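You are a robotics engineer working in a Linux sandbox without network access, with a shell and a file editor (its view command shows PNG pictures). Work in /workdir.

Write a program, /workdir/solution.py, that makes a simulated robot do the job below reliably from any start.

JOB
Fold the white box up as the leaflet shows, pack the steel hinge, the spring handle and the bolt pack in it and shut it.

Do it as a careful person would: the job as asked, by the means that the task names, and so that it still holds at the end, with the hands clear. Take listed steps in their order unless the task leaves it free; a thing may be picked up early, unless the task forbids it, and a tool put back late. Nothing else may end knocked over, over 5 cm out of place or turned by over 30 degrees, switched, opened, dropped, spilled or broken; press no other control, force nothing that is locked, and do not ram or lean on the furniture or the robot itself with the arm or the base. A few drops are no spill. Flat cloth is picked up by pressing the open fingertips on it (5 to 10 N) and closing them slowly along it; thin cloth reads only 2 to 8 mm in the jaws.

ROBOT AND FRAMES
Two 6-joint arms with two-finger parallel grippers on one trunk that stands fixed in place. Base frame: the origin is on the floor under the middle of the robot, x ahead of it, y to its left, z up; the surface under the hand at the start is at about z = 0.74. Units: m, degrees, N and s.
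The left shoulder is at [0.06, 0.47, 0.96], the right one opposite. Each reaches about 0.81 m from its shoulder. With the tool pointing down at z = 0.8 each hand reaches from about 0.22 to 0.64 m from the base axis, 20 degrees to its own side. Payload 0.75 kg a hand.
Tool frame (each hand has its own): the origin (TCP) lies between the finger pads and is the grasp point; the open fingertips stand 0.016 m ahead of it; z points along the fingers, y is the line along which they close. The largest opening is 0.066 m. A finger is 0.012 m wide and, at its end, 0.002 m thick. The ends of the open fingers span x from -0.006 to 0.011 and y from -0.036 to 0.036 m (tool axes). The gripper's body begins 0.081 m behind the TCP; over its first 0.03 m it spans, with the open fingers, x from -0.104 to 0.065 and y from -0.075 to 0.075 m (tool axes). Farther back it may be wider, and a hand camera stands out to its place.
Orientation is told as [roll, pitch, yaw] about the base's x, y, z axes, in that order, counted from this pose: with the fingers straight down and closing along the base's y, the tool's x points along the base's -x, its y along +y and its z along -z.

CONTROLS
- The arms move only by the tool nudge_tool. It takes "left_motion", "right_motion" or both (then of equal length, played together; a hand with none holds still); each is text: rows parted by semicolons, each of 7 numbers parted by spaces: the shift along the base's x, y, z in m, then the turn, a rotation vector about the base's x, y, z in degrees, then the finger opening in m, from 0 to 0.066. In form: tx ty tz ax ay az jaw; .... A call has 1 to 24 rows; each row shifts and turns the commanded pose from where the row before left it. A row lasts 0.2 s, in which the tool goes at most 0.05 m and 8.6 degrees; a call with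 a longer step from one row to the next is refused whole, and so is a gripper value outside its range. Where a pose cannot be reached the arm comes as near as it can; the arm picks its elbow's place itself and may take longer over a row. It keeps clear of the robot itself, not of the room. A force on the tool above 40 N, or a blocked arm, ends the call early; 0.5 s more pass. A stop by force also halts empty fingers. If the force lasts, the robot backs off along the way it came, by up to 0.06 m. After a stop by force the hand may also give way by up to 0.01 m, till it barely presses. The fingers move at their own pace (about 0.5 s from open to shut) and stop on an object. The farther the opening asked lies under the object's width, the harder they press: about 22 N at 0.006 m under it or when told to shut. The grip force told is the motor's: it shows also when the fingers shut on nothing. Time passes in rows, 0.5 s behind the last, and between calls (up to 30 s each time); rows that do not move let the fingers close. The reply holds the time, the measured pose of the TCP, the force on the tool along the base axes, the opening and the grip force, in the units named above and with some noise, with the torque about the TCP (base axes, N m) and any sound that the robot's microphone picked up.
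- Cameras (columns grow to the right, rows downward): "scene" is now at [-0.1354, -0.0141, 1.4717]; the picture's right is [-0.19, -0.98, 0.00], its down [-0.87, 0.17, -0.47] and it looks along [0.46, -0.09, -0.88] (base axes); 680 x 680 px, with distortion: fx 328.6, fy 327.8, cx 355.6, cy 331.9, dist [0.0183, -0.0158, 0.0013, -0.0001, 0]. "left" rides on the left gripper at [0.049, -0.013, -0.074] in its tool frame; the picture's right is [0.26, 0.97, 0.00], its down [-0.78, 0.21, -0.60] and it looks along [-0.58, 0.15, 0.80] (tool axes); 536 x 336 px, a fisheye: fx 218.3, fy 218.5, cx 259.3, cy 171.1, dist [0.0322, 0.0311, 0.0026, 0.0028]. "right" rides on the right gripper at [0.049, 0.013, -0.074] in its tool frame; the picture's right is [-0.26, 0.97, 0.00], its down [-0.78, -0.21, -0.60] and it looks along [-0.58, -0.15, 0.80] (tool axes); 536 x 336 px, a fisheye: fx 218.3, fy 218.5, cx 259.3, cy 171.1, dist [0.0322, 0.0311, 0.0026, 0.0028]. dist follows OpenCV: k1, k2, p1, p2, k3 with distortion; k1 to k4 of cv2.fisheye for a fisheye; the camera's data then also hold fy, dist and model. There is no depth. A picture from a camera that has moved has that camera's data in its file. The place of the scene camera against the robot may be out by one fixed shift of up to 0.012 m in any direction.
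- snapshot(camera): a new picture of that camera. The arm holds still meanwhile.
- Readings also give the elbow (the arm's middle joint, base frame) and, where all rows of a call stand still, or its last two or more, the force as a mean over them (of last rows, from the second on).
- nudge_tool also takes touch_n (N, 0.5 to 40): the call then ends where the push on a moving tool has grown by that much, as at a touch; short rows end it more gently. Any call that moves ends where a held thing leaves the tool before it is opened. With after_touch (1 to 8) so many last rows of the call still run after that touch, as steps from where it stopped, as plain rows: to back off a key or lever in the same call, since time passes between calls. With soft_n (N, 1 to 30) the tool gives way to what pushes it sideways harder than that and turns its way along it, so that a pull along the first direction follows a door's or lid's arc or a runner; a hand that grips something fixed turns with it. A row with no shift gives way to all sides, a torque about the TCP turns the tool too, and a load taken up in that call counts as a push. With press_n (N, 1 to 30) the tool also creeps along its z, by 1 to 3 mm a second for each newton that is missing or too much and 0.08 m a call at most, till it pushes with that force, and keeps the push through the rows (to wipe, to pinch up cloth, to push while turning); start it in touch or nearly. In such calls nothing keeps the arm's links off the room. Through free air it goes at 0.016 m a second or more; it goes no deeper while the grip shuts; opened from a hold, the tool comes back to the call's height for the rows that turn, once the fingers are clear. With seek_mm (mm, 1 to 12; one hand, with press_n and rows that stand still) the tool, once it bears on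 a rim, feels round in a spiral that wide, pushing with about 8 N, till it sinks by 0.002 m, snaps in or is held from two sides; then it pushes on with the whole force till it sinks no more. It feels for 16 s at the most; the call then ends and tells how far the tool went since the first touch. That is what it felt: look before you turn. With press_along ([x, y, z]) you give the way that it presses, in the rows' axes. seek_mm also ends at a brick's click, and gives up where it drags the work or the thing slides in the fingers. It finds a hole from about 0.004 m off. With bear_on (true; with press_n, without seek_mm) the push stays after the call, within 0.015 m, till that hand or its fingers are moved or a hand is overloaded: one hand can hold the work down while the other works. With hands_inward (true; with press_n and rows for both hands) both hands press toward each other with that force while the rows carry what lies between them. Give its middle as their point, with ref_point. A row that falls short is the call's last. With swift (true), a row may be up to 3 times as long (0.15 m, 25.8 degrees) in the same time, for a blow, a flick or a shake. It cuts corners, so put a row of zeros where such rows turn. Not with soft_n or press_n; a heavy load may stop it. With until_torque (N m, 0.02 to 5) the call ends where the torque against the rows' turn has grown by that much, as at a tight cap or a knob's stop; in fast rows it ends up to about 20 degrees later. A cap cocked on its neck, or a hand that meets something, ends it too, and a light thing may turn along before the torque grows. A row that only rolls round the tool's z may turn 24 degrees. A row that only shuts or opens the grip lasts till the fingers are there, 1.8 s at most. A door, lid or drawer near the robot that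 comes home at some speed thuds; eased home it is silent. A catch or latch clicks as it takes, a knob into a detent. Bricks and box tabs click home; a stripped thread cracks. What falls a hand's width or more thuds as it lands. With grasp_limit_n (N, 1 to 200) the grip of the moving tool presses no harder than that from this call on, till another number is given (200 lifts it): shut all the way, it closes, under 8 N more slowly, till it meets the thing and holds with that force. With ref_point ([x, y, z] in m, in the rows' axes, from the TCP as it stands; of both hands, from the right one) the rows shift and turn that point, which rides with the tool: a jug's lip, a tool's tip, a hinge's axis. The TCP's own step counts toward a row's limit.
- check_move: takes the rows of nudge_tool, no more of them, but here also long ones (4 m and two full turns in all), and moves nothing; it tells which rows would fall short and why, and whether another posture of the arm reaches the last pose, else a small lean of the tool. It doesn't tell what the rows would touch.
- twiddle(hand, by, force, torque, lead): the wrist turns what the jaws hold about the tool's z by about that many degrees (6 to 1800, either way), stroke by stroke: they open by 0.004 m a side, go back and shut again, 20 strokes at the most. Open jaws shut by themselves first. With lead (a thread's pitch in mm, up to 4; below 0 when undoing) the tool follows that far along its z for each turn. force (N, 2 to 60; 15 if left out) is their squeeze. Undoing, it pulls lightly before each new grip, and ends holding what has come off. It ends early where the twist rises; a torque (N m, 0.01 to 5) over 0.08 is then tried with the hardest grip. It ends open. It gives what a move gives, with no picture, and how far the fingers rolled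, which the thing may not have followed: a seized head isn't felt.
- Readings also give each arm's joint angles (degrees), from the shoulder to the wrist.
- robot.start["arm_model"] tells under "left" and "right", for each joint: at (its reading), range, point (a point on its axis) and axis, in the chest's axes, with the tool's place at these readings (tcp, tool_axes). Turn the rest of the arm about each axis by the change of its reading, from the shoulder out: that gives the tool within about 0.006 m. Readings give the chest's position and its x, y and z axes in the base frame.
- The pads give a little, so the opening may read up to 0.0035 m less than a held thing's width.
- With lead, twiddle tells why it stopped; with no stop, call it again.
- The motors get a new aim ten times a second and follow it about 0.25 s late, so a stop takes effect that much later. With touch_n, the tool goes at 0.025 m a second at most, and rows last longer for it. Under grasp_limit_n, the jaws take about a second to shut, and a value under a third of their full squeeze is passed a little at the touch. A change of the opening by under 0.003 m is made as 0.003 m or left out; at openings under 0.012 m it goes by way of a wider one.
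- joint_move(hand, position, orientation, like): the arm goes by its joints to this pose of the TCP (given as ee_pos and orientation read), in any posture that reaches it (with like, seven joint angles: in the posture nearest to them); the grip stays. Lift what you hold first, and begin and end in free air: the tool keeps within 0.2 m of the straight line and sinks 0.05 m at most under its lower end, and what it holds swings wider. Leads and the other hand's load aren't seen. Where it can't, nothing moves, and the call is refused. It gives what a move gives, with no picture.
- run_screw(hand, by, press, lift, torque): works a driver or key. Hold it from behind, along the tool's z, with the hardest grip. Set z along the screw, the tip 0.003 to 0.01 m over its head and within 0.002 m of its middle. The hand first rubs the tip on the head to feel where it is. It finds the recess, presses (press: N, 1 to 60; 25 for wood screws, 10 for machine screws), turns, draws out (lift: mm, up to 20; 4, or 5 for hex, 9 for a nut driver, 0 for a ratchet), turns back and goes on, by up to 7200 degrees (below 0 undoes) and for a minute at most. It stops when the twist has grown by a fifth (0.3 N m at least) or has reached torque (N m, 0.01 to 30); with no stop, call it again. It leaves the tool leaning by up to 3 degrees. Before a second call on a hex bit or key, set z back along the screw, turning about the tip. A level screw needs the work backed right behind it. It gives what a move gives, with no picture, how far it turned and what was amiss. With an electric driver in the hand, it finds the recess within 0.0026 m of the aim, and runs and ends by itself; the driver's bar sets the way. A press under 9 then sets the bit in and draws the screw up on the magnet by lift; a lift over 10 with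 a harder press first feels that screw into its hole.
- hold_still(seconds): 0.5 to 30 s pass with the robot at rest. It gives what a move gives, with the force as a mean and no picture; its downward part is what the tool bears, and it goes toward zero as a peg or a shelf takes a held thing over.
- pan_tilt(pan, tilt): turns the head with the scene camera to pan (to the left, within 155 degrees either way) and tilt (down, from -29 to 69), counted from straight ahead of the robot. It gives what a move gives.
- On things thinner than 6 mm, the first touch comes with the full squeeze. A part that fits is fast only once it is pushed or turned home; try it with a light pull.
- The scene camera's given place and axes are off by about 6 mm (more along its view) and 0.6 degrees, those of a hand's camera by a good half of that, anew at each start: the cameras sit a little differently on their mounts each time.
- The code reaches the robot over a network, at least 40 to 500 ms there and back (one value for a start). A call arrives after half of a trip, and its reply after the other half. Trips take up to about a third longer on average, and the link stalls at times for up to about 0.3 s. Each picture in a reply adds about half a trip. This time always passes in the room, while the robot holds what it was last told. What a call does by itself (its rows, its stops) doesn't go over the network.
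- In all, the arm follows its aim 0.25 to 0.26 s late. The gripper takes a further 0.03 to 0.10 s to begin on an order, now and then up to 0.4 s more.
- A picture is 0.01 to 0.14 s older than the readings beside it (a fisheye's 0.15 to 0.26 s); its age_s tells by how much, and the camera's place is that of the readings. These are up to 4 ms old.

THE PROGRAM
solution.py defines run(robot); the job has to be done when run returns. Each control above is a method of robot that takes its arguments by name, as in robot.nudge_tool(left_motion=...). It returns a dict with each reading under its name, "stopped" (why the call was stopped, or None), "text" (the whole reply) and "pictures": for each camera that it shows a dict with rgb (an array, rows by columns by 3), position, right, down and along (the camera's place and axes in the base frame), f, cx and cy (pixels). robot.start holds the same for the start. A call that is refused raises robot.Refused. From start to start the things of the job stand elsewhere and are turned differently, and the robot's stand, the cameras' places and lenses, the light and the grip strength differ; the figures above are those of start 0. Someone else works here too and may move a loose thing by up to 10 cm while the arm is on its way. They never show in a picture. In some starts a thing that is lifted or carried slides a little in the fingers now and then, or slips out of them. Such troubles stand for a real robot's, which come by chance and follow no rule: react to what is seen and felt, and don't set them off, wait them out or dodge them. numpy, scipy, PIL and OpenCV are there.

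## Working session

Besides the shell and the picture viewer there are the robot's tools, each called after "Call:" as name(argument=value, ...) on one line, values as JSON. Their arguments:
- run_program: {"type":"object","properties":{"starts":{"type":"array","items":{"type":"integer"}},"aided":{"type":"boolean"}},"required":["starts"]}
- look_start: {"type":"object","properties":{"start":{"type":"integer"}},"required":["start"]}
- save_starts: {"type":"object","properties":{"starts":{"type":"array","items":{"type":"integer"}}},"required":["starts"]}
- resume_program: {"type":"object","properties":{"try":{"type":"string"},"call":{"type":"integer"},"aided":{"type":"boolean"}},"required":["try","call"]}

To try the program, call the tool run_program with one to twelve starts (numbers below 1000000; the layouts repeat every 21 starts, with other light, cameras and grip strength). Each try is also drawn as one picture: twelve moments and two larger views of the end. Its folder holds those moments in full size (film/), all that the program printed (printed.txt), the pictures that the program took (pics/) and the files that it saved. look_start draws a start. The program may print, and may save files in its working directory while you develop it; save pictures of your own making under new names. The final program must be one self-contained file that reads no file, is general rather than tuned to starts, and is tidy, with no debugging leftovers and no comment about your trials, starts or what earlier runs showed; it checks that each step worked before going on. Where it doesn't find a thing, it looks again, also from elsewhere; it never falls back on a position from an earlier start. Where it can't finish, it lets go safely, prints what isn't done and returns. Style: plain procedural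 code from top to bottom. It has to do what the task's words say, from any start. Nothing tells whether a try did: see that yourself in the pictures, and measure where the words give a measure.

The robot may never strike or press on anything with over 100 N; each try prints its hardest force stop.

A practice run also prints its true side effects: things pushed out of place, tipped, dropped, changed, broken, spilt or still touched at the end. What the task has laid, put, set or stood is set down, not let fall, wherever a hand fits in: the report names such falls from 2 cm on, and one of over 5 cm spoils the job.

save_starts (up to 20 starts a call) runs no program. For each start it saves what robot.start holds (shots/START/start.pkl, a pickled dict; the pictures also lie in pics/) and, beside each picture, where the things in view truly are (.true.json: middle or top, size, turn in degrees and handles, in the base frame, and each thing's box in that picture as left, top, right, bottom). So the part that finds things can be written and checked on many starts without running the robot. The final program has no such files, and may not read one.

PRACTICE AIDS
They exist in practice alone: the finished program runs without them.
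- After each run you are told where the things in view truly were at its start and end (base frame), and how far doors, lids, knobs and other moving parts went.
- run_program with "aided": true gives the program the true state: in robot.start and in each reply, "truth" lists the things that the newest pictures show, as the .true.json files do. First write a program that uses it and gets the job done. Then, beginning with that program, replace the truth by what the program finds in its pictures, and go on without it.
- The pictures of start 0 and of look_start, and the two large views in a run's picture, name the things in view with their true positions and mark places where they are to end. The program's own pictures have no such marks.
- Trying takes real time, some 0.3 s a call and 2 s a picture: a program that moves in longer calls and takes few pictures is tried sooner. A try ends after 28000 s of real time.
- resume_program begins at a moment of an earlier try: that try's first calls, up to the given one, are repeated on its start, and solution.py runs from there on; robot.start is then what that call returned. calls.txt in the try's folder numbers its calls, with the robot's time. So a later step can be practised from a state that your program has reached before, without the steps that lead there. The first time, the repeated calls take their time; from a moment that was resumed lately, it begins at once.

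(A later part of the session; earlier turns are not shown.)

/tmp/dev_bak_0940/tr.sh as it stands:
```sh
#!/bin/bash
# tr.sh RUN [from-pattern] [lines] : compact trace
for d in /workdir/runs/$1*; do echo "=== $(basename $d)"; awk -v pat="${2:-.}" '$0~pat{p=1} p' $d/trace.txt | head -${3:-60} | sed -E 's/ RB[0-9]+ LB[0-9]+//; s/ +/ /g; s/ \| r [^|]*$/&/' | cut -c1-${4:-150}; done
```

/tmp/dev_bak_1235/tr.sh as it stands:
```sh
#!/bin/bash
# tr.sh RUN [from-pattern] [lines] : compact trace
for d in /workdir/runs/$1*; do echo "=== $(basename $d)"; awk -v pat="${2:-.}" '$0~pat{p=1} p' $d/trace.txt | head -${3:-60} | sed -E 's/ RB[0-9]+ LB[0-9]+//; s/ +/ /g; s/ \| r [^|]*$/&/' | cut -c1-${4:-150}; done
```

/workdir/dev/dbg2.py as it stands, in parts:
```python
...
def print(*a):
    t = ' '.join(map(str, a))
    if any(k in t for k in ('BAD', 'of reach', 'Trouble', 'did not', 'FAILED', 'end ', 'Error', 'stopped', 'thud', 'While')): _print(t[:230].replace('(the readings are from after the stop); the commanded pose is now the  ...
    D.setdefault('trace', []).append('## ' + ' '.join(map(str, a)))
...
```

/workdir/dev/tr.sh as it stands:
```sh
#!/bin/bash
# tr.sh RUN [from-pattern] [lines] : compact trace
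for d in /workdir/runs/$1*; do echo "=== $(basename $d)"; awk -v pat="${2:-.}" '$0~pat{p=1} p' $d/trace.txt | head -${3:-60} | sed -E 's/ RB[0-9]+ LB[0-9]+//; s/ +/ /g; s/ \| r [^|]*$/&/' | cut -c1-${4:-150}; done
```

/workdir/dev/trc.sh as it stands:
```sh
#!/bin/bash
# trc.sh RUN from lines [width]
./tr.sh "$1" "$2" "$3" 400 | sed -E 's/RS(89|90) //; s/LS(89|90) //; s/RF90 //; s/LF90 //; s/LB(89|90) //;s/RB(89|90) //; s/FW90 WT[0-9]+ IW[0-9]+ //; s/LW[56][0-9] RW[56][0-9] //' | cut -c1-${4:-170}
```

```bash
cd /workdir/dev; ./trc.sh 078_start438 '== raise_near_side' 22 200; ./trc.sh 078_start438 '== roll_front' 22 200; ./trc.sh 078_start231 '== raise_near_side' 22 200 | tail -14
```

```text
=== 078_start438
## == raise_near_side 146
## 147 look s -0,0,0 RS~4 LS~60 | s315 n248 a49 LS65
148 s315 n248 a49 LS65 | r -37,-92,87 e -2,2,-4 F -7,1,1 j50 L19
150 s315 n248 a49 LS65 | r -38,-89,14 e -3,-1,-6 F 3,-0,2 j50 L19
151 s314 n246 a49 LS84 | r -38,-86,14 e -3,2,-6 F -5,-0,4 j2 L19
152 s313 n259 a48 LS84 | r -38,-86,15 e -3,2,-6 F 9,0,-2 j2 L19
153 s313 n259 a48 LS65 | r -38,-87,15 e -3,1,-6 F 6,0,-3 j30 L19
154 s313 n257 a48 LS65 | r -37,-94,86 e -2,1,-5 F 1,-0,-3 j30 L19
155 s313 n257 a48 LS65 | r -386,-209,243 e -1,1,3 F 3,-1,1 j66 L13
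## 156 look s -0,-1,0 LS~60 | s313 n257 a48 LS65
157 s313 n257 a48 LS65 | l 45,139,93 e 1,-3,3 F 0,-0,3 j40 L-27 | r -27,-1,87 e -2,2,-4 F -5,-1,2 j0 L24
159 s313 n257 a48 LS65 | l 47,135,-2 e 2,-6,3 F 0,3,3 j40 L-27
160 s314 n257 a48 LS65 | r -30,-1,1 e -5,1,-5 F -7,-0,4 j0 L23
161 s317 n257 a48 LS65 | r -26,-1,1 e -1,2,-5 F -9,-0,12 j0 L24
162 s322 n265 a45 RS134 LS65 | l 42,29,31 e -0,-2,4 F -0,10,5 j40 L-28
164 s322 n265 a45 RS80 LS65 | l 44,79,96 e 0,-3,4 F -1,-0,-4 j40 L-27
165 s322 n265 a45 RS80 LS65 | l 44,-131,91 e 2,-0,1 F -1,10,2 j0 L-24
166 s322 n265 a45 RS80 LS65 | l 43,-132,45 e 1,-2,0 F -0,-0,1 j0 L-25
167 s322 n265 a45 RS80 LS68 | l 44,-52,27 e 2,-2,2 F -0,8,2 j0 L-25
169 s323 n265 a45 RS80 LS67 | l 44,-102,85 e 2,-1,-2 F -0,-0,-4 j0 L-24
170 s320 n265 a45 RS80 LS67 | r -31,-5,69 e -2,-1,-17 F 0,0,-4 j0 L23
172 s320 n265 a45 RS80 LS67 | l 131,252,226 e 0,-1,6 F 0,-5,0 j66 L2 | r -390,-216,244 e -1,-0,4 F 4,-2,0 j66 L14
=== 078_start438
## == roll_front 261
## 262 front [42, 55, 8] | s286 n257 a75 RS78 LS68 RF81 LF87 FW48 WT53
263 s286 n257 a75 RS78 LS68 RF81 LF87 FW48 WT53 | l 196,7,116 e 0,-3,3 F -1,5,2 j60 L-46 | r -52,-4,87 e -2,-0,-4 F -4,3,1 j0 L28
265 s287 n256 a75 RS78 LS68 RF81 LF87 FW48 WT53 | r -53,-4,2 e -3,0,-4 F -4,3,4 j0 L27
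266 s291 n255 a75 RS78 LS68 RF81 LF87 FW47 WT53 | r -48,-4,1 e 1,-0,-5 F -8,3,13 j0 L28
267 s291 n255 a75 RS78 LS68 RF81 LF87 FW48 WT54 | l 131,7,69 e 0,-3,3 F 0,5,2 j60 L-47
268 s291 n255 a75 RS78 LS68 RF81 LF87 FW61 WT63 | l 103,6,69 e 2,-4,3 F 2,4,3 j60 L-47
269 s291 n255 a75 RS77 LS67 RF84 LF87 FW70 WT67 IW2 | l 81,7,68 e 3,-6,4 F 3,4,3 j60 L-46
270 s291 n255 a75 RS77 LS68 RF89 LF97 FW79 WT63 IW2 | l 71,7,64 e 7,-8,2 F 3,4,3 j60 L-46
271 s291 n255 a75 RS77 LS68 RF94 LF102 FW83 WT61 IW2 | l 69,8,63 e 8,-9,2 F 2,-3,-5 j58 L-45
272 s291 n255 a75 RS78 LS69 RF101 LF110 FW88 WT61 IW3 | l 65,10,62 e 4,-9,6 F 1,-3,-3 j54 L-38
273 s291 n255 a75 RS81 LS74 RF108 LF121 FW91 WT67 IW5 | l 61,11,57 e -1,-9,10 F 0,0,3 j55 L-28
274 s291 n255 a75 RS83 LS77 RF112 LF128 FW92 WT69 IW9 | l 60,11,55 e -6,-9,14 F -0,3,11 j53 L-21
275 s291 n255 a75 RS84 LS80 RF112 LF131 FW92 WT69 IW13 | l 59,11,54 e -12,-10,21 F 0,4,16 j50 L-15
276 s291 n255 a75 RS87 LS87 RF111 LF136 FW91 WT77 IW13 | l 61,11,53 e -18,-10,26 F -1,4,18 j46 L-9
277 s291 n255 a75 RS88 LS88 RF111 LF138 FW91 WT77 IW14 | l 63,10,54 e -20,-10,32 F 4,11,28 j42 L-3
## Trouble while trying to roll_front: the hand is held up
## !! 278 ['stopped in row 1 (left hand): the force on the tool passed its limit at 45 N (the readings are from after the stop); the commanded pose is now the measured one']
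## While drawing back: stopped in row 1 (left hand): the force on the tool passed its limit at 45 N (the readings are from after the stop); the commanded pose is now the measured one
279 s292 n255 a76 RS80 LS68 RF81 LF88 FW52 WT59 IW2 | l 63,15,122 e -2,-6,9 F -2,-4,-3 j56 L-4
280 s292 n255 a76 RS80 LS68 RF81 LF88 FW52 WT59 IW2 | l 63,15,122 e -2,-6,9 F -1,-3,-2 j56 L-4
282 s292 n255 a76 RS80 LS68 RF81 LF88 FW52 WT59 IW2 | l 254,148,226 e -2,-0,6 F -2,-4,1 j66 L-4
166 s313 n258 a48 LS66 | r -387,-209,243 e -2,-1,3 F 3,-1,1 j66 L14
## 167 look s -1,-1,1 LS~60 | s313 n258 a48 LS66
168 s313 n258 a48 LS66 | l 46,139,93 e 2,-3,3 F 0,-1,3 j40 L-27 | r -27,-2,87 e -2,1,-4 F -8,-0,1 j0 L24
170 s313 n258 a48 LS66 | l 47,137,-1 e 3,-5,3 F 1,4,4 j40 L-27
171 s314 n259 a48 LS66 | r -29,-2,1 e -4,1,-4 F -7,-0,6 j0 L23
172 s317 n258 a48 LS66 | r -25,-2,1 e -0,1,-5 F -9,-1,12 j0 L24
173 s320 n264 a46 RS136 LS66 RF-3 RB-3 | l 43,30,32 e 1,-2,5 F 0,11,7 j41 L-28
175 s321 n264 a46 RS81 LS66 | l 44,78,95 e 0,-3,4 F -0,-1,-6 j40 L-27
176 s322 n264 a46 RS81 LS66 | l 43,-130,90 e 1,1,0 F -1,10,1 j0 L-25
177 s322 n264 a46 RS81 LS66 | l 43,-131,45 e 1,-0,-0 F -1,3,1 j0 L-25
178 s322 n264 a46 RS81 LS137 LF-5 LB-5 | l 43,-58,38 e 1,-9,13 F -1,6,8 j0 L-26
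180 s322 n264 a46 RS81 LS79 | l 42,-102,86 e 0,-1,-2 F 0,-1,-4 j0 L-25
181 s320 n264 a46 RS81 LS79 | r -30,-7,70 e -2,-3,-16 F 0,-1,-5 j0 L23
183 s320 n264 a46 RS81 LS79 | l 133,252,227 e 1,-1,7 F -0,-5,0 j66 L2 | r -391,-213,244 e -2,0,4 F 5,-2,1 j66 L14
```

```bash
cd /workdir/dev; for r in 76 411 454; do ./trc.sh 078_start$r '== roll_front' 60 200 | sed -n '1,/== raise_back/p' | sed -E 's/\| r .*//' | awk 'NR<4 || (NR>10 && NR<34)'; done; grep -h -B1 '== fold_front_ears' ../runs/07[28]_*/trace.txt | grep look | sed -E 's/.*(RS~[0-9]+ LS~[0-9]+).*(RS[0-9]+ LS[0-9]+).*/\1 \2/' | tr '\n' ';'
```

```text
=== 078_start76
## == roll_front 261
## 262 front [50, 55, 8] | s288 n258 a75 RS80 LS82 RF81 LF86 FW48 WT58
271 s293 n257 a75 RS79 LS82 RF95 LF92 FW85 WT60 IW2 | l 69,8,63 e 8,-9,1 F 3,-1,-4 j58 L-44
272 s293 n257 a75 RS80 LS82 RF102 LF98 | l 65,10,62 e 5,-8,5 F 2,-1,-3 j55 L-38
273 s293 n257 a75 RS83 LS85 RF105 LF99 | l 62,11,55 e 1,-8,7 F 2,1,2 j55 L-29
274 s293 n257 a75 RS88 LS88 RF101 LF94 FW88 WT85 IW7 | l 65,12,46 e 0,-7,6 F 2,4,4 j55 L-21
275 s293 n257 a75 RS91 RF95 LF92 FW88 WT96 IW10 | l 66,13,40 e -2,-6,7 F 3,4,4 j50 L-14
276 s293 n257 a76 RS91 RF92 LF91 FW89 WT97 IW23 | l 68,13,34 e -3,-5,7 F 4,5,5 j44 L-7
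## !! 277 ['stopped in row 2 (left hand): the held thing left the tool; the commanded pose is now the measured one']
278 s294 n256 a76 RS91 FW89 WT98 IW37 | l 70,13,28 e -6,-4,7 F -6,-6,1 j36 L-1
278 s294 n256 a76 RS91 FW89 WT98 IW37 | l 70,13,28 e -6,-4,7 F -6,-6,1 j36 L-1
279 s295 n257 a75 RS91 FW89 WT97 IW44 | l 73,11,30 e -7,-5,13 F 4,7,3 j30 L3
## !! 280 ['stopped in row 2 (left hand): the held thing left the tool; the commanded pose is now the measured one']
281 s298 n262 a73 RS91 | l 78,0,30 e 1,-7,12 F 9,9,5 j20 L9
281 s298 n262 a73 RS91 | l 78,0,30 e 1,-7,12 F 9,9,5 j20 L9
282 s298 n263 a73 TILT1 RS91 RF92 LF91 | l 79,-1,33 e 1,-9,16 F 10,11,8 j23 L17
283 s298 n264 a72 TILT1 RS91 RF92 LF92 FW91 WT95 IW63 | l 79,-2,36 e 1,-10,19 F 12,12,11 j25 L25
284 s298 n264 a72 | l 78,-2,32 e 1,-10,14 F 1,-3,0 j17 L1
285 s298 n264 a72 | l 79,-2,33 e 1,-10,16 F 10,9,7 j18 L9
286 s298 n264 a72 LF91 | l 79,-3,34 e 2,-11,17 F 12,10,10 j21 L17
287 s299 n265 a72 | l 79,-2,32 e 1,-10,14 F -1,-5,-0 j18 L8
288 s299 n265 a72 TILT1 RF92 LF92 FW91 WT88 IW73 | l 79,-3,34 e 1,-11,17 F 8,6,9 j22 L17
289 s298 n266 a72 TILT1 RF92 LF92 FW91 WT87 IW74 | l 80,-3,35 e 2,-11,18 F 12,11,12 j24 L25
290 s298 n266 a72 FW89 WT92 IW70 | l 79,-2,31 e 1,-9,13 F -0,-3,-0 j16 L-3
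291 s300 n266 a72 LF91 | l 78,-2,31 e 1,-10,14 F 9,8,5 j17 L5
=== 078_start411
## == roll_front 282
## 283 front [42, 55, 8] | s284 n264 a76 RS79 LS82 RF82 LF88 FW48 WT56
292 s289 n262 a76 RS78 LS82 RF94 LF88 FW84 WT61 IW2 | l 69,8,63 e 7,-9,3 F 2,-2,-5 j57 L-45
293 s289 n262 a76 RS79 LS82 RF99 LF93 FW87 WT61 IW5 | l 66,9,61 e 5,-10,6 F 2,-1,-3 j54 L-38
294 s289 n262 a76 RS82 LS84 RF103 LF95 FW88 WT68 IW8 | l 64,9,56 e 3,-11,9 F 1,1,3 j54 L-28
295 s289 n262 a76 RS88 LS88 RF103 LF93 FW87 WT84 IW8 | l 65,12,48 e 1,-10,8 F 2,3,3 j54 L-20
296 s289 n262 a76 RS91 RF100 LF92 FW87 WT91 IW11 | l 65,13,43 e -2,-9,10 F 2,-1,6 j51 L-14
297 s290 n262 a76 RS92 RF94 FW87 WT92 IW22 | l 66,13,38 e -5,-8,12 F 3,4,8 j44 L-7
298 s291 n262 a76 FW88 WT97 IW39 | l 71,13,29 e -6,-7,8 F 3,3,6 j37 L-1
299 s291 n262 a76 FW89 WT98 IW49 | l 72,16,24 e -8,-3,7 F 1,4,5 j31 L3
300 s293 n267 a74 RF92 LF92 | l 76,6,22 e -2,-2,4 F 3,4,5 j24 L10
301 s294 n269 a73 TILT2 RF92 LF92 FW91 WT92 IW68 BW2 | l 77,4,25 e -1,-4,8 F 11,12,10 j28 L17
302 s294 n270 a73 TILT1 RF92 LF92 FW91 WT90 IW70 | l 78,2,26 e 1,-6,9 F 11,10,11 j33 L25
## !! 303 ['stopped in row 5 (left hand): the held thing left the tool; the commanded pose is now the measured one']
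304 s295 n271 a73 FW89 WT91 IW71 | l 78,2,26 e -0,-6,8 F -2,-3,-3 j19 L2
304 s295 n271 a73 FW89 WT91 IW71 | l 78,2,26 e -0,-6,8 F -2,-3,-3 j19 L2
305 s296 n272 a72 TILT1 | l 77,0,30 e -0,-8,13 F 8,10,6 j20 L9
306 s296 n273 a72 TILT2 RF92 LF92 FW91 WT84 IW78 BW2 | l 78,-2,31 e 0,-10,14 F 10,10,8 j24 L17
307 s296 n273 a72 RF91 LF92 | l 78,-2,30 e 1,-10,12 F 1,-2,-1 j18 L9
308 s296 n274 a72 TILT2 RF92 LF92 FW91 WT79 IW87 BW2 | l 79,-4,33 e 1,-11,16 F 10,10,8 j21 L18
309 s296 n275 a71 TILT2 RF92 LF92 FW91 WT78 IW88 BW2 | l 80,-4,33 e 2,-12,16 F 12,9,8 j25 L25
310 s297 n274 a71 FW89 WT86 IW78 | l 79,-2,31 e 1,-10,13 F 1,-4,1 j16 L-2
311 s297 n274 a71 RF91 LF91 | l 79,-3,31 e 1,-10,14 F 9,10,6 j17 L6
312 s296 n275 a71 RF92 LF92 FW91 WT81 IW84 | l 79,-3,31 e 2,-10,14 F 10,10,7 j20 L13
313 s296 n275 a71 RF91 LF92 | l 79,-2,31 e 1,-9,13 F 1,-4,-1 j16 L1
=== 078_start454
## == roll_front 264
## 265 front [50, 55, 8] | s286 n259 a76 RS80 LS81 RF82 LF86 FW48 WT57
274 s291 n257 a76 RS79 LS81 RF95 LF92 FW85 WT60 | l 69,9,62 e 9,-8,-1 F 2,-1,-5 j58 L-45
275 s291 n257 a76 RS80 LS82 RF101 LF98 FW88 WT62 IW2 | l 66,10,61 e 6,-8,2 F 3,-1,-2 j55 L-38
276 s291 n257 a76 RS83 LS84 RF106 LF102 | l 62,11,55 e 2,-8,5 F 3,1,1 j55 L-28
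277 s291 n257 a76 RS88 LS88 RF102 LF100 FW89 WT83 IW9 | l 63,11,46 e -0,-8,5 F 4,2,3 j52 L-21
278 s291 n257 a76 RS91 LS91 RF95 LF95 FW88 WT96 IW10 | l 65,12,39 e -3,-7,5 F 2,3,3 j50 L-14
279 s292 n257 a76 RS91 LS91 RF91 LF91 FW88 WT95 IW25 | l 68,12,34 e -4,-7,7 F 1,2,5 j44 L-7
## !! 280 ['stopped in row 2 (left hand): the held thing left the tool; the commanded pose is now the measured one']
281 s293 n257 a76 RS91 LS91 FW88 WT97 IW36 | l 70,15,29 e -6,-4,8 F 1,4,-1 j36 L-1
281 s293 n257 a76 RS91 LS91 FW88 WT97 IW36 | l 70,15,29 e -6,-4,8 F 1,4,-1 j36 L-1
## !! 282 ['stopped in row 1 (left hand): the held thing left the tool; the commanded pose is now the measured one']
283 s294 n259 a75 RS91 LS91 FW89 WT97 IW42 | l 74,10,30 e -6,-7,13 F -0,1,3 j31 L3
283 s294 n259 a75 RS91 LS91 FW89 WT97 IW42 | l 74,10,30 e -6,-7,13 F -0,1,3 j31 L3
284 s297 n263 a73 | l 79,2,28 e 1,-6,10 F 6,7,3 j21 L10
285 s297 n264 a73 TILT1 LF91 | l 79,-0,31 e 1,-8,14 F 10,10,8 j24 L17
286 s298 n267 a72 LF91 | l 80,-2,32 e 2,-10,15 F 12,12,8 j27 L25
287 s298 n267 a72 | l 79,-2,32 e 1,-10,13 F 1,-2,0 j17 L1
288 s298 n267 a72 | l 79,-2,31 e 1,-10,15 F 9,7,5 j19 L9
289 s298 n267 a72 | l 80,-2,32 e 2,-10,15 F 10,9,8 j22 L17
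290 s298 n267 a72 | l 79,-2,33 e 1,-9,15 F 0,-4,1 j19 L9
291 s298 n267 a72 | l 80,-3,32 e 2,-10,15 F 12,12,10 j23 L17
292 s298 n267 a72 | l 80,-3,33 e 2,-11,16 F 11,10,9 j26 L25
293 s298 n267 a72 FW89 WT96 IW63 | l 79,-2,32 e 1,-9,14 F 0,-3,-1 j17 L-3
294 s298 n267 a72 | l 79,-2,31 e 2,-10,14 F 9,11,6 j18 L5
RS~84 LS~80 RS82 LS81;RS~84 LS~80 RS83 LS81;RS~84 LS~80 RS83 LS82;RS~80 LS~80 RS82 LS81;RS~84 LS~80 RS83 LS81;RS~80 LS~80 RS83 LS81;RS~84 LS~80 RS82 LS81;RS~80 LS~80 RS82 LS82;RS~84 LS~80 RS82 LS82;RS~84 LS~80 RS82 LS81;RS~80 LS~76 RS81 LS79;RS~84 LS~80 RS84 LS81;RS~84 LS~80 RS82 LS82;RS~84 LS~80 RS83 LS81;RS~84 LS~80 RS82 LS82;RS~84 LS~80 RS83 LS81;RS~80 LS~80 RS82 LS81;RS~84 LS~80 RS82 LS81;RS~80 LS~80 RS80 LS82;RS~80 LS~64 RS80 LS67;RS~80 LS~80 RS81 LS81;RS~84 LS~80 RS82 LS82;
```

```bash
cd /workdir/dev; cat > t37.py <<'E'
import glob,re,sys
for d in sorted(sum([glob.glob('/workdir/runs/%s*'%p) for p in sys.argv[1:]],[])):
    L=open(d+'/trace.txt').read().split('\n')
    try: a=[i for i,l in enumerate(L) if '== roll_front' in l][0]
    except IndexError: continue
    out=[]; last=None
    for l in L[a+12:]:
        if '==' in l: break
        if l.startswith('##'):
            if 'click' in l: out.append('CLICK')
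            elif 'did not' in l or 'Trouble' in l: out.append('RETRY'); break
            continue
        m=re.search(r'WT(\d+)(?: IW(\d+))?.*\| l (\S+),(\S+),(\S+) e .* j(\d+) L(\S+)',l)
        if m and l[:4]!=last and int(m.group(5))<60: out.append('%s/%s z%s j%s'%(m.group(1),m.group(2),m.group(5),m.group(6)))
        last=l[:4]
    print(d.split('/')[-1][9:].ljust(4),' | '.join(out[:11]))
E
python3 t37.py 078 072 | cut -c1-190
```

```text
111  80/9 z49 j55 | 90/12 z44 j51 | 83/32 z39 j44 | 97/38 z30 j38 | 97/49 z24 j31 | 69/111 z23 j10 | CLICK | 80/100 z23 j14 | 81/98 z19 j34
120  85/9 z47 j55 | 90/12 z42 j50 | 82/34 z38 j44 | 90/51 z27 j38 | 97/55 z23 j31 | 73/97 z23 j17 | 73/107 z21 j16 | 78/103 z23 j20 | CLICK | 81/99 z18 j8 | 81/98 z18 j34
133  86/7 z47 j55 | 94/11 z42 j50 | 95/25 z35 j44 | 98/37 z29 j35 | 98/49 z24 j31 | 87/74 z24 j21 | 86/77 z27 j25 | 70/110 z26 j19 | 69/111 z22 j8 | CLICK | 79/101 z23 j10
142  77/12 z50 j55 | 87/14 z44 j50 | 92/24 z39 j44 | 96/39 z30 j38 | 97/48 z26 j31 | 92/68 z23 j22 | 91/69 z26 j27 | 69/111 z27 j18 | 70/110 z21 j8 | 78/102 z21 j10 | CLICK
164  76/12 z50 j55 | 78/20 z45 j50 | 75/46 z36 j44 | 88/49 z28 j36 | 88/60 z23 j31 | 72/98 z23 j16 | 79/102 z21 j15 | CLICK | 80/100 z24 j20 | 81/98 z19 j35
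187  78/11 z48 j55 | 86/14 z43 j50 | 88/31 z36 j45 | 96/43 z25 j38 | 97/52 z22 j30 | 89/72 z21 j23 | 88/73 z22 j27 | 76/92 z24 j27 | 70/103 z21 j13 | 70/110 z20 j11 | 75/105 z19 j16
209  82/10 z47 j54 | 83/17 z44 j51 | 71/46 z39 j44 | 86/55 z27 j35 | 92/60 z20 j31 | 89/72 z23 j23 | 83/80 z26 j26 | 70/110 z25 j20 | 71/109 z21 j8 | CLICK | 80/101 z22 j10
26   86/8 z46 j55 | 94/13 z40 j50 | 96/26 z33 j44 | 97/38 z27 j37 | 98/53 z22 j29 | 77/90 z22 j19 | CLICK | 80/100 z22 j15 | 81/98 z18 j35
51   69/7 z56 j54 | 88/8 z45 j54 | 94/12 z39 j50 | 94/28 z33 j44 | 98/41 z25 j36 | 98/52 z22 j31 | 90/70 z21 j24 | 89/72 z24 j28 | 80/85 z24 j31 | 73/97 z27 j14 | 72/100 z30 j14
98   69/6 z56 j55 | 80/12 z49 j52 | 85/14 z45 j50 | 73/44 z39 j44 | 87/52 z27 j37 | 91/62 z22 j29 | 78/88 z23 j19 | CLICK | 80/101 z24 j15 | 80/99 z20 j34
231  86/8 z46 j55 | 94/12 z41 j50 | 89/26 z38 j44 | 96/39 z28 j37 | 97/53 z24 j30 | 77/89 z24 j19 | CLICK | 80/100 z23 j15 | 80/99 z20 j34
253  85/11 z48 j52 | 87/14 z45 j49 | 72/45 z39 j45 | 88/52 z27 j37 | 90/64 z22 j32 | 74/95 z22 j17 | 72/109 z21 j15 | CLICK | 80/100 z23 j20 | 81/98 z19 j34
275  68/19 z52 j52 | 78/20 z47 j50 | 82/42 z36 j44 | 91/45 z28 j37 | 97/50 z24 j32 | 90/70 z25 j22 | 89/72 z27 j26 | 75/105 z25 j19 | CLICK | 80/100 z20 j9 | 80/99 z20 j34
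297  83/10 z47 j55 | 90/12 z43 j50 | 82/33 z39 j44 | 97/40 z30 j38 | 98/51 z25 j31 | 78/88 z23 j19 | 70/110 z22 j15 | CLICK | 80/101 z23 j20 | 80/99 z19 j34
319  67/8 z56 j54 | 85/8 z46 j54 | 94/11 z41 j50 | 95/24 z35 j44 | 98/36 z30 j37 | 98/50 z25 j29 | 91/69 z24 j22 | 87/74 z27 j26 | CLICK | 80/101 z25 j20 | 80/99 z19 j35
344  79/9 z50 j54 | 82/13 z48 j50 | 70/38 z44 j45 | 84/56 z29 j37 | 87/64 z23 j31 | 87/75 z24 j22 | 86/76 z26 j26 | 69/111 z25 j20 | 69/111 z24 j9 | 79/102 z23 j11 | CLICK
367  84/10 z48 j52 | 88/13 z44 j50 | 91/28 z37 j44 | 97/40 z27 j38 | 98/50 z23 j31 | 87/74 z22 j22 | 85/77 z24 j26 | 70/110 z26 j19 | 72/108 z21 j9 | 76/104 z21 j11 | 79/102 z21 j16
389  84/9 z47 j54 | 93/11 z42 j50 | 86/31 z38 j44 | 97/39 z30 j38 | 98/53 z25 j29 | 79/87 z24 j19 | 70/110 z24 j15 | CLICK | 81/100 z24 j20 | 81/98 z21 j34
411  84/8 z48 j54 | 91/11 z43 j51 | 92/22 z38 j44 | 97/39 z29 j37 | 98/49 z24 j31 | 92/67 z22 j24 | 92/68 z25 j28 | 90/70 z26 j33 | 91/71 z26 j19 | 85/77 z30 j20 | 84/78 z31 j24
438  69/9 z55 j53 | 69/13 z54 j50 | 77/13 z53 j46 | 77/14 z54 j42 | RETRY
454  83/9 z46 j52 | 96/10 z39 j50 | 95/25 z34 j44 | 97/36 z29 j36 | 97/42 z30 j31 | 94/65 z28 j21 | 94/66 z31 j24 | 93/66 z32 j27 | 96/62 z32 j17 | 95/64 z31 j19 | 95/64 z32 j22
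76   85/7 z46 j55 | 96/10 z40 j50 | 97/23 z34 j44 | 98/37 z28 j36 | 97/44 z30 j30 | 96/61 z30 j20 | 96/62 z33 j23 | 95/63 z36 j25 | 96/62 z32 j17 | 94/64 z33 j18 | 94/65 z34 j21
```

```bash
cd /workdir/dev; for r in 454; do ./trc.sh 078_start$r 'did not yet work to roll_front' 60 200 | sed -n '1,/== raise_back/p' | sed -E 's/\| r .*//; s/^([0-9]+) s[0-9]+ n[0-9]+ a[0-9]+/\1/' | cut -c1-120; done;  ./trc.sh 078_start411 'did not yet work to roll_front' 24 200 | sed -E 's/\| r .*//; s/^([0-9]+) s[0-9]+ n[0-9]+ a[0-9]+/\1/' | cut -c1-120
```

```text
=== 078_start454
## It did not yet work to roll_front.
306 RS82 LS82 RF82 LF86 FW52 WT62 IW37 | l 246,175,224 e -1,-4,4 F 0,0,2 j66 L-3
308 RS82 LS82 RF82 LF86 FW52 WT62 IW37 
## 309 front [50, 52, 54] | s296 n268 a72 RS82 LS82 RF82 LF86 FW52 WT62 IW37
310 RS82 LS82 RF82 LF86 FW52 WT62 IW37 
312 RS82 LS82 RF82 LF86 FW52 WT62 IW37 
313 RS82 LS84 RF82 LF86 FW52 WT62 IW37 
314 RS82 LS85 RF82 LF86 FW52 WT62 IW37 
315 RS82 LS82 RF82 LF86 FW52 WT62 IW37 
316 RS82 LS82 RF82 LF86 FW52 WT62 IW37 
317 RS82 LS82 RF82 LF86 FW52 WT62 IW37 
## 318 look s -1,0,-0 LS~80 | s280 n259 a78 RS82 LS82 RF82 LF86 FW52 WT62 IW37
319 RS82 LS82 RF82 LF86 FW52 WT62 IW37 | l 195,8,116 e -1,-3,3 F 1,5,2 j60 L-46 
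321 RS82 LS82 RF82 LF86 FW52 WT62 IW37 
322 RS82 LS82 RF82 LF86 FW51 WT61 IW37 
323 RS82 LS82 RF82 LF86 FW51 WT61 IW37 | l 129,8,71 e -2,-2,5 F 1,5,2 j60 L-47
324 RS82 LS82 RF82 LF86 FW51 WT61 IW37 | l 100,7,69 e -1,-3,3 F 2,4,2 j60 L-46
325 RS81 LS82 RF84 LF86 FW65 WT62 IW37 | l 85,3,73 e 6,-10,8 F 9,10,16 j59 L-47
326 RS82 LS83 RF104 LF101 | l 64,3,78 e 0,-14,17 F 3,5,16 j58 L-48
327 RS82 LS82 RF88 LF88 FW82 WT55 IW33 | l 70,4,77 e 5,-18,18 F 1,-8,6 j59 L-46
328 RS82 LS82 RF88 LF88 FW81 WT55 IW33 | l 71,5,71 e 6,-16,17 F 4,1,8 j54 L-39
329 RS82 LS82 RF88 FW84 WT55 IW33 | l 66,4,67 e 4,-17,20 F 6,4,14 j54 L-29
330 RS82 LS82 RF89 LF92 FW85 WT55 IW33 | l 63,4,64 e 0,-18,23 F 7,6,20 j54 L-22
331 RS82 LS82 RF88 LF88 FW84 WT54 IW33 | l 66,4,60 e -2,-19,26 F 6,5,22 j49 L-15
332 RS82 LS82 RF89 LF89 FW85 WT54 IW41 | l 66,4,57 e -6,-20,30 F 5,5,24 j44 L-8
## Trouble while trying to roll_front: the hand is held up
333 RS82 LS82 RF85 LF86 FW67 WT55 IW37 | l 74,3,53 e 7,-0,-4 F 11,9,21 j60 L-7
334 RS82 LS82 RF82 LF86 FW52 WT55 IW37 | l 75,27,95 e -0,11,-19 F -4,-5,-2 j59 L-7
335 RS82 LS82 RF82 LF86 FW52 WT55 IW37 | l 75,28,96 e -0,12,-19 F -4,-5,-2 j59 L-7
337 RS82 LS82 RF82 LF86 FW52 WT55 IW37 | l 266,141,228 e -2,0,8 F -1,-3,0 j66 L-4
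338 RS82 LS82 RF82 LF86 FW51 WT55 IW37 
339 RS82 LS82 RF82 LF86 FW51 WT55 IW36 
340 RS82 LS82 RF82 LF86 FW51 WT55 IW36 
342 RS82 LS82 RF82 LF86 FW51 WT55 IW36 
## 343 look s -1,-1,0 | s279 n261 a78 RS82 LS82 RF82 LF86 FW51 WT55 IW36
## 343 front [50, 55, 8] | s279 n261 a78 RS82 LS82 RF82 LF86 FW51 WT55 IW36
344 RS82 LS82 RF82 LF86 FW51 WT55 IW36 | l 194,7,116 e -1,-3,3 F 0,4,2 j60 L-46 
346 RS82 LS82 RF82 LF86 FW51 WT55 IW36 
347 RS82 LS82 RF82 LF86 FW51 WT55 IW36 
348 RS82 LS82 RF82 LF86 FW51 WT55 IW36 | l 128,6,68 e -2,-4,2 F 1,5,1 j60 L-47
349 RS82 LS82 RF82 LF86 FW51 WT55 IW36 | l 101,6,68 e 1,-4,2 F 2,4,3 j60 L-47
350 RS80 LS82 RF85 LF86 FW69 WT57 IW36 | l 82,7,66 e 4,-6,1 F 4,4,3 j60 L-46
351 RS80 LS82 RF95 LF88 FW81 WT55 IW35 | l 72,6,66 e 7,-9,2 F 4,4,3 j60 L-46
352 RS80 LS82 RF98 LF91 FW84 WT54 IW34 | l 69,10,63 e 8,-8,1 F 3,-1,-5 j58 L-44
353 RS80 LS82 RF100 LF93 FW86 WT52 IW34 | l 67,10,60 e 6,-8,4 F 2,-1,-3 j55 L-38
354 RS80 LS82 RF98 LF92 FW85 WT52 IW34 | l 65,10,54 e 4,-9,6 F 5,6,3 j55 L-28
355 RS83 LS82 RF104 LF98 | l 62,10,48 e 0,-10,7 F 3,3,5 j53 L-21
356 RS84 LS83 RF106 LF99 FW91 WT45 IW52 | l 61,10,47 e -5,-11,13 F 2,2,8 j50 L-15
357 RS84 LS83 RF104 LF98 FW91 WT38 IW66 | l 62,10,46 e -11,-11,19 F 0,2,15 j46 L-8
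358 RS88 LS88 RF89 LF89 FW88 WT78 IW67 | l 76,20,26 e -6,-3,5 F 1,4,2 j38 L-1
359 FW88 WT89 IW65 | l 76,18,21 e -6,1,4 F 2,5,3 j31 L3
360 TILT1 RF92 LF92 | l 77,6,21 e -1,-2,3 F 7,9,5 j22 L10
361 TILT2 RF92 LF92 FW91 WT84 IW79 BW2 | l 79,4,22 e 1,-4,5 F 12,11,8 j27 L18
362 TILT1 RF92 LF92 FW91 WT74 IW95 | l 82,2,23 e 4,-6,6 F 12,10,8 j29 L26
363 RS88 LS88 | l 81,4,18 e 3,-4,0 F -3,-5,-0 j9 L2
364 TILT1 | l 82,3,20 e 4,-5,3 F 9,8,5 j11 L10
## !! 365 ['heard: click, click']
365 TILT1 | l 84,2,20 e 6,-6,3 F 13,12,7 j16 L18
366 | l 77,5,19 e -1,-3,2 F 4,3,2 j34 L18
367 | l 77,6,110 e -1,-2,0 F -4,-6,-2 j50 L-10
=== 078_start411
## It did not yet work to roll_front.
323 RS81 LS83 RF82 LF87 FW52 WT59 IW48 | l 249,188,223 e 0,-1,3 F 0,1,1 j66 L-2
325 RS81 LS83 RF82 LF87 FW52 WT59 IW48 
## 326 front [50, 55, 8] | s294 n274 a71 RS81 LS83 RF82 LF87 FW52 WT59 IW48
327 RS81 LS83 RF82 LF87 FW52 WT59 IW48 
329 RS81 LS83 RF82 LF87 FW52 WT59 IW48 
330 RS81 LS84 RF82 LF87 FW52 WT59 IW48 
331 RS81 LS84 RF82 LF87 FW52 WT59 IW48 
332 RS81 LS83 RF82 LF87 FW52 WT59 IW48 
333 RS81 LS83 RF82 LF87 FW52 WT59 IW48 
334 RS81 LS83 RF82 LF87 FW52 WT59 IW48 
## 335 look s -1,-0,1 LS~80 | s275 n264 a77 RS81 LS83 RF82 LF87 FW52 WT59 IW48
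336 RS81 LS83 RF82 LF87 FW52 WT59 IW48 | l 195,8,115 e -0,-3,2 F -1,4,1 j60 L-47 
338 RS81 LS83 RF82 LF87 FW52 WT59 IW48 
339 RS81 LS83 RF82 LF87 FW52 WT59 IW48 
340 RS81 LS83 RF82 LF87 FW52 WT59 IW48 | l 130,8,71 e -1,-3,4 F 2,4,2 j60 L-47
341 RS81 LS83 RF82 LF87 FW52 WT59 IW48 | l 99,5,70 e -1,-6,4 F 2,4,2 j60 L-47
342 RS81 LS83 RF88 LF87 FW60 WT59 IW46 | l 89,3,71 e 9,-11,8 F 10,10,14 j59 L-47
343 RS84 LS83 RF109 LF95 | l 62,3,79 e 1,-16,18 F 4,2,16 j58 L-48
344 RS82 LS83 RF88 LF88 FW82 WT53 IW40 | l 69,4,78 e 4,-17,19 F 1,-7,6 j59 L-45
345 RS82 LS83 RF92 LF88 FW82 WT53 IW40 | l 68,7,71 e 3,-15,18 F 3,0,6 j54 L-38
346 RS82 LS83 LF88 FW82 WT53 IW40 | l 67,5,67 e 3,-17,20 F 5,3,12 j54 L-29
347 RS82 LS83 LF88 FW82 WT53 IW40 | l 64,5,64 e -0,-17,23 F 6,7,22 j54 L-21
348 RS82 LS83 RF88 LF88 FW80 WT53 IW40 | l 67,5,60 e -1,-18,26 F 8,5,23 j50 L-15
```

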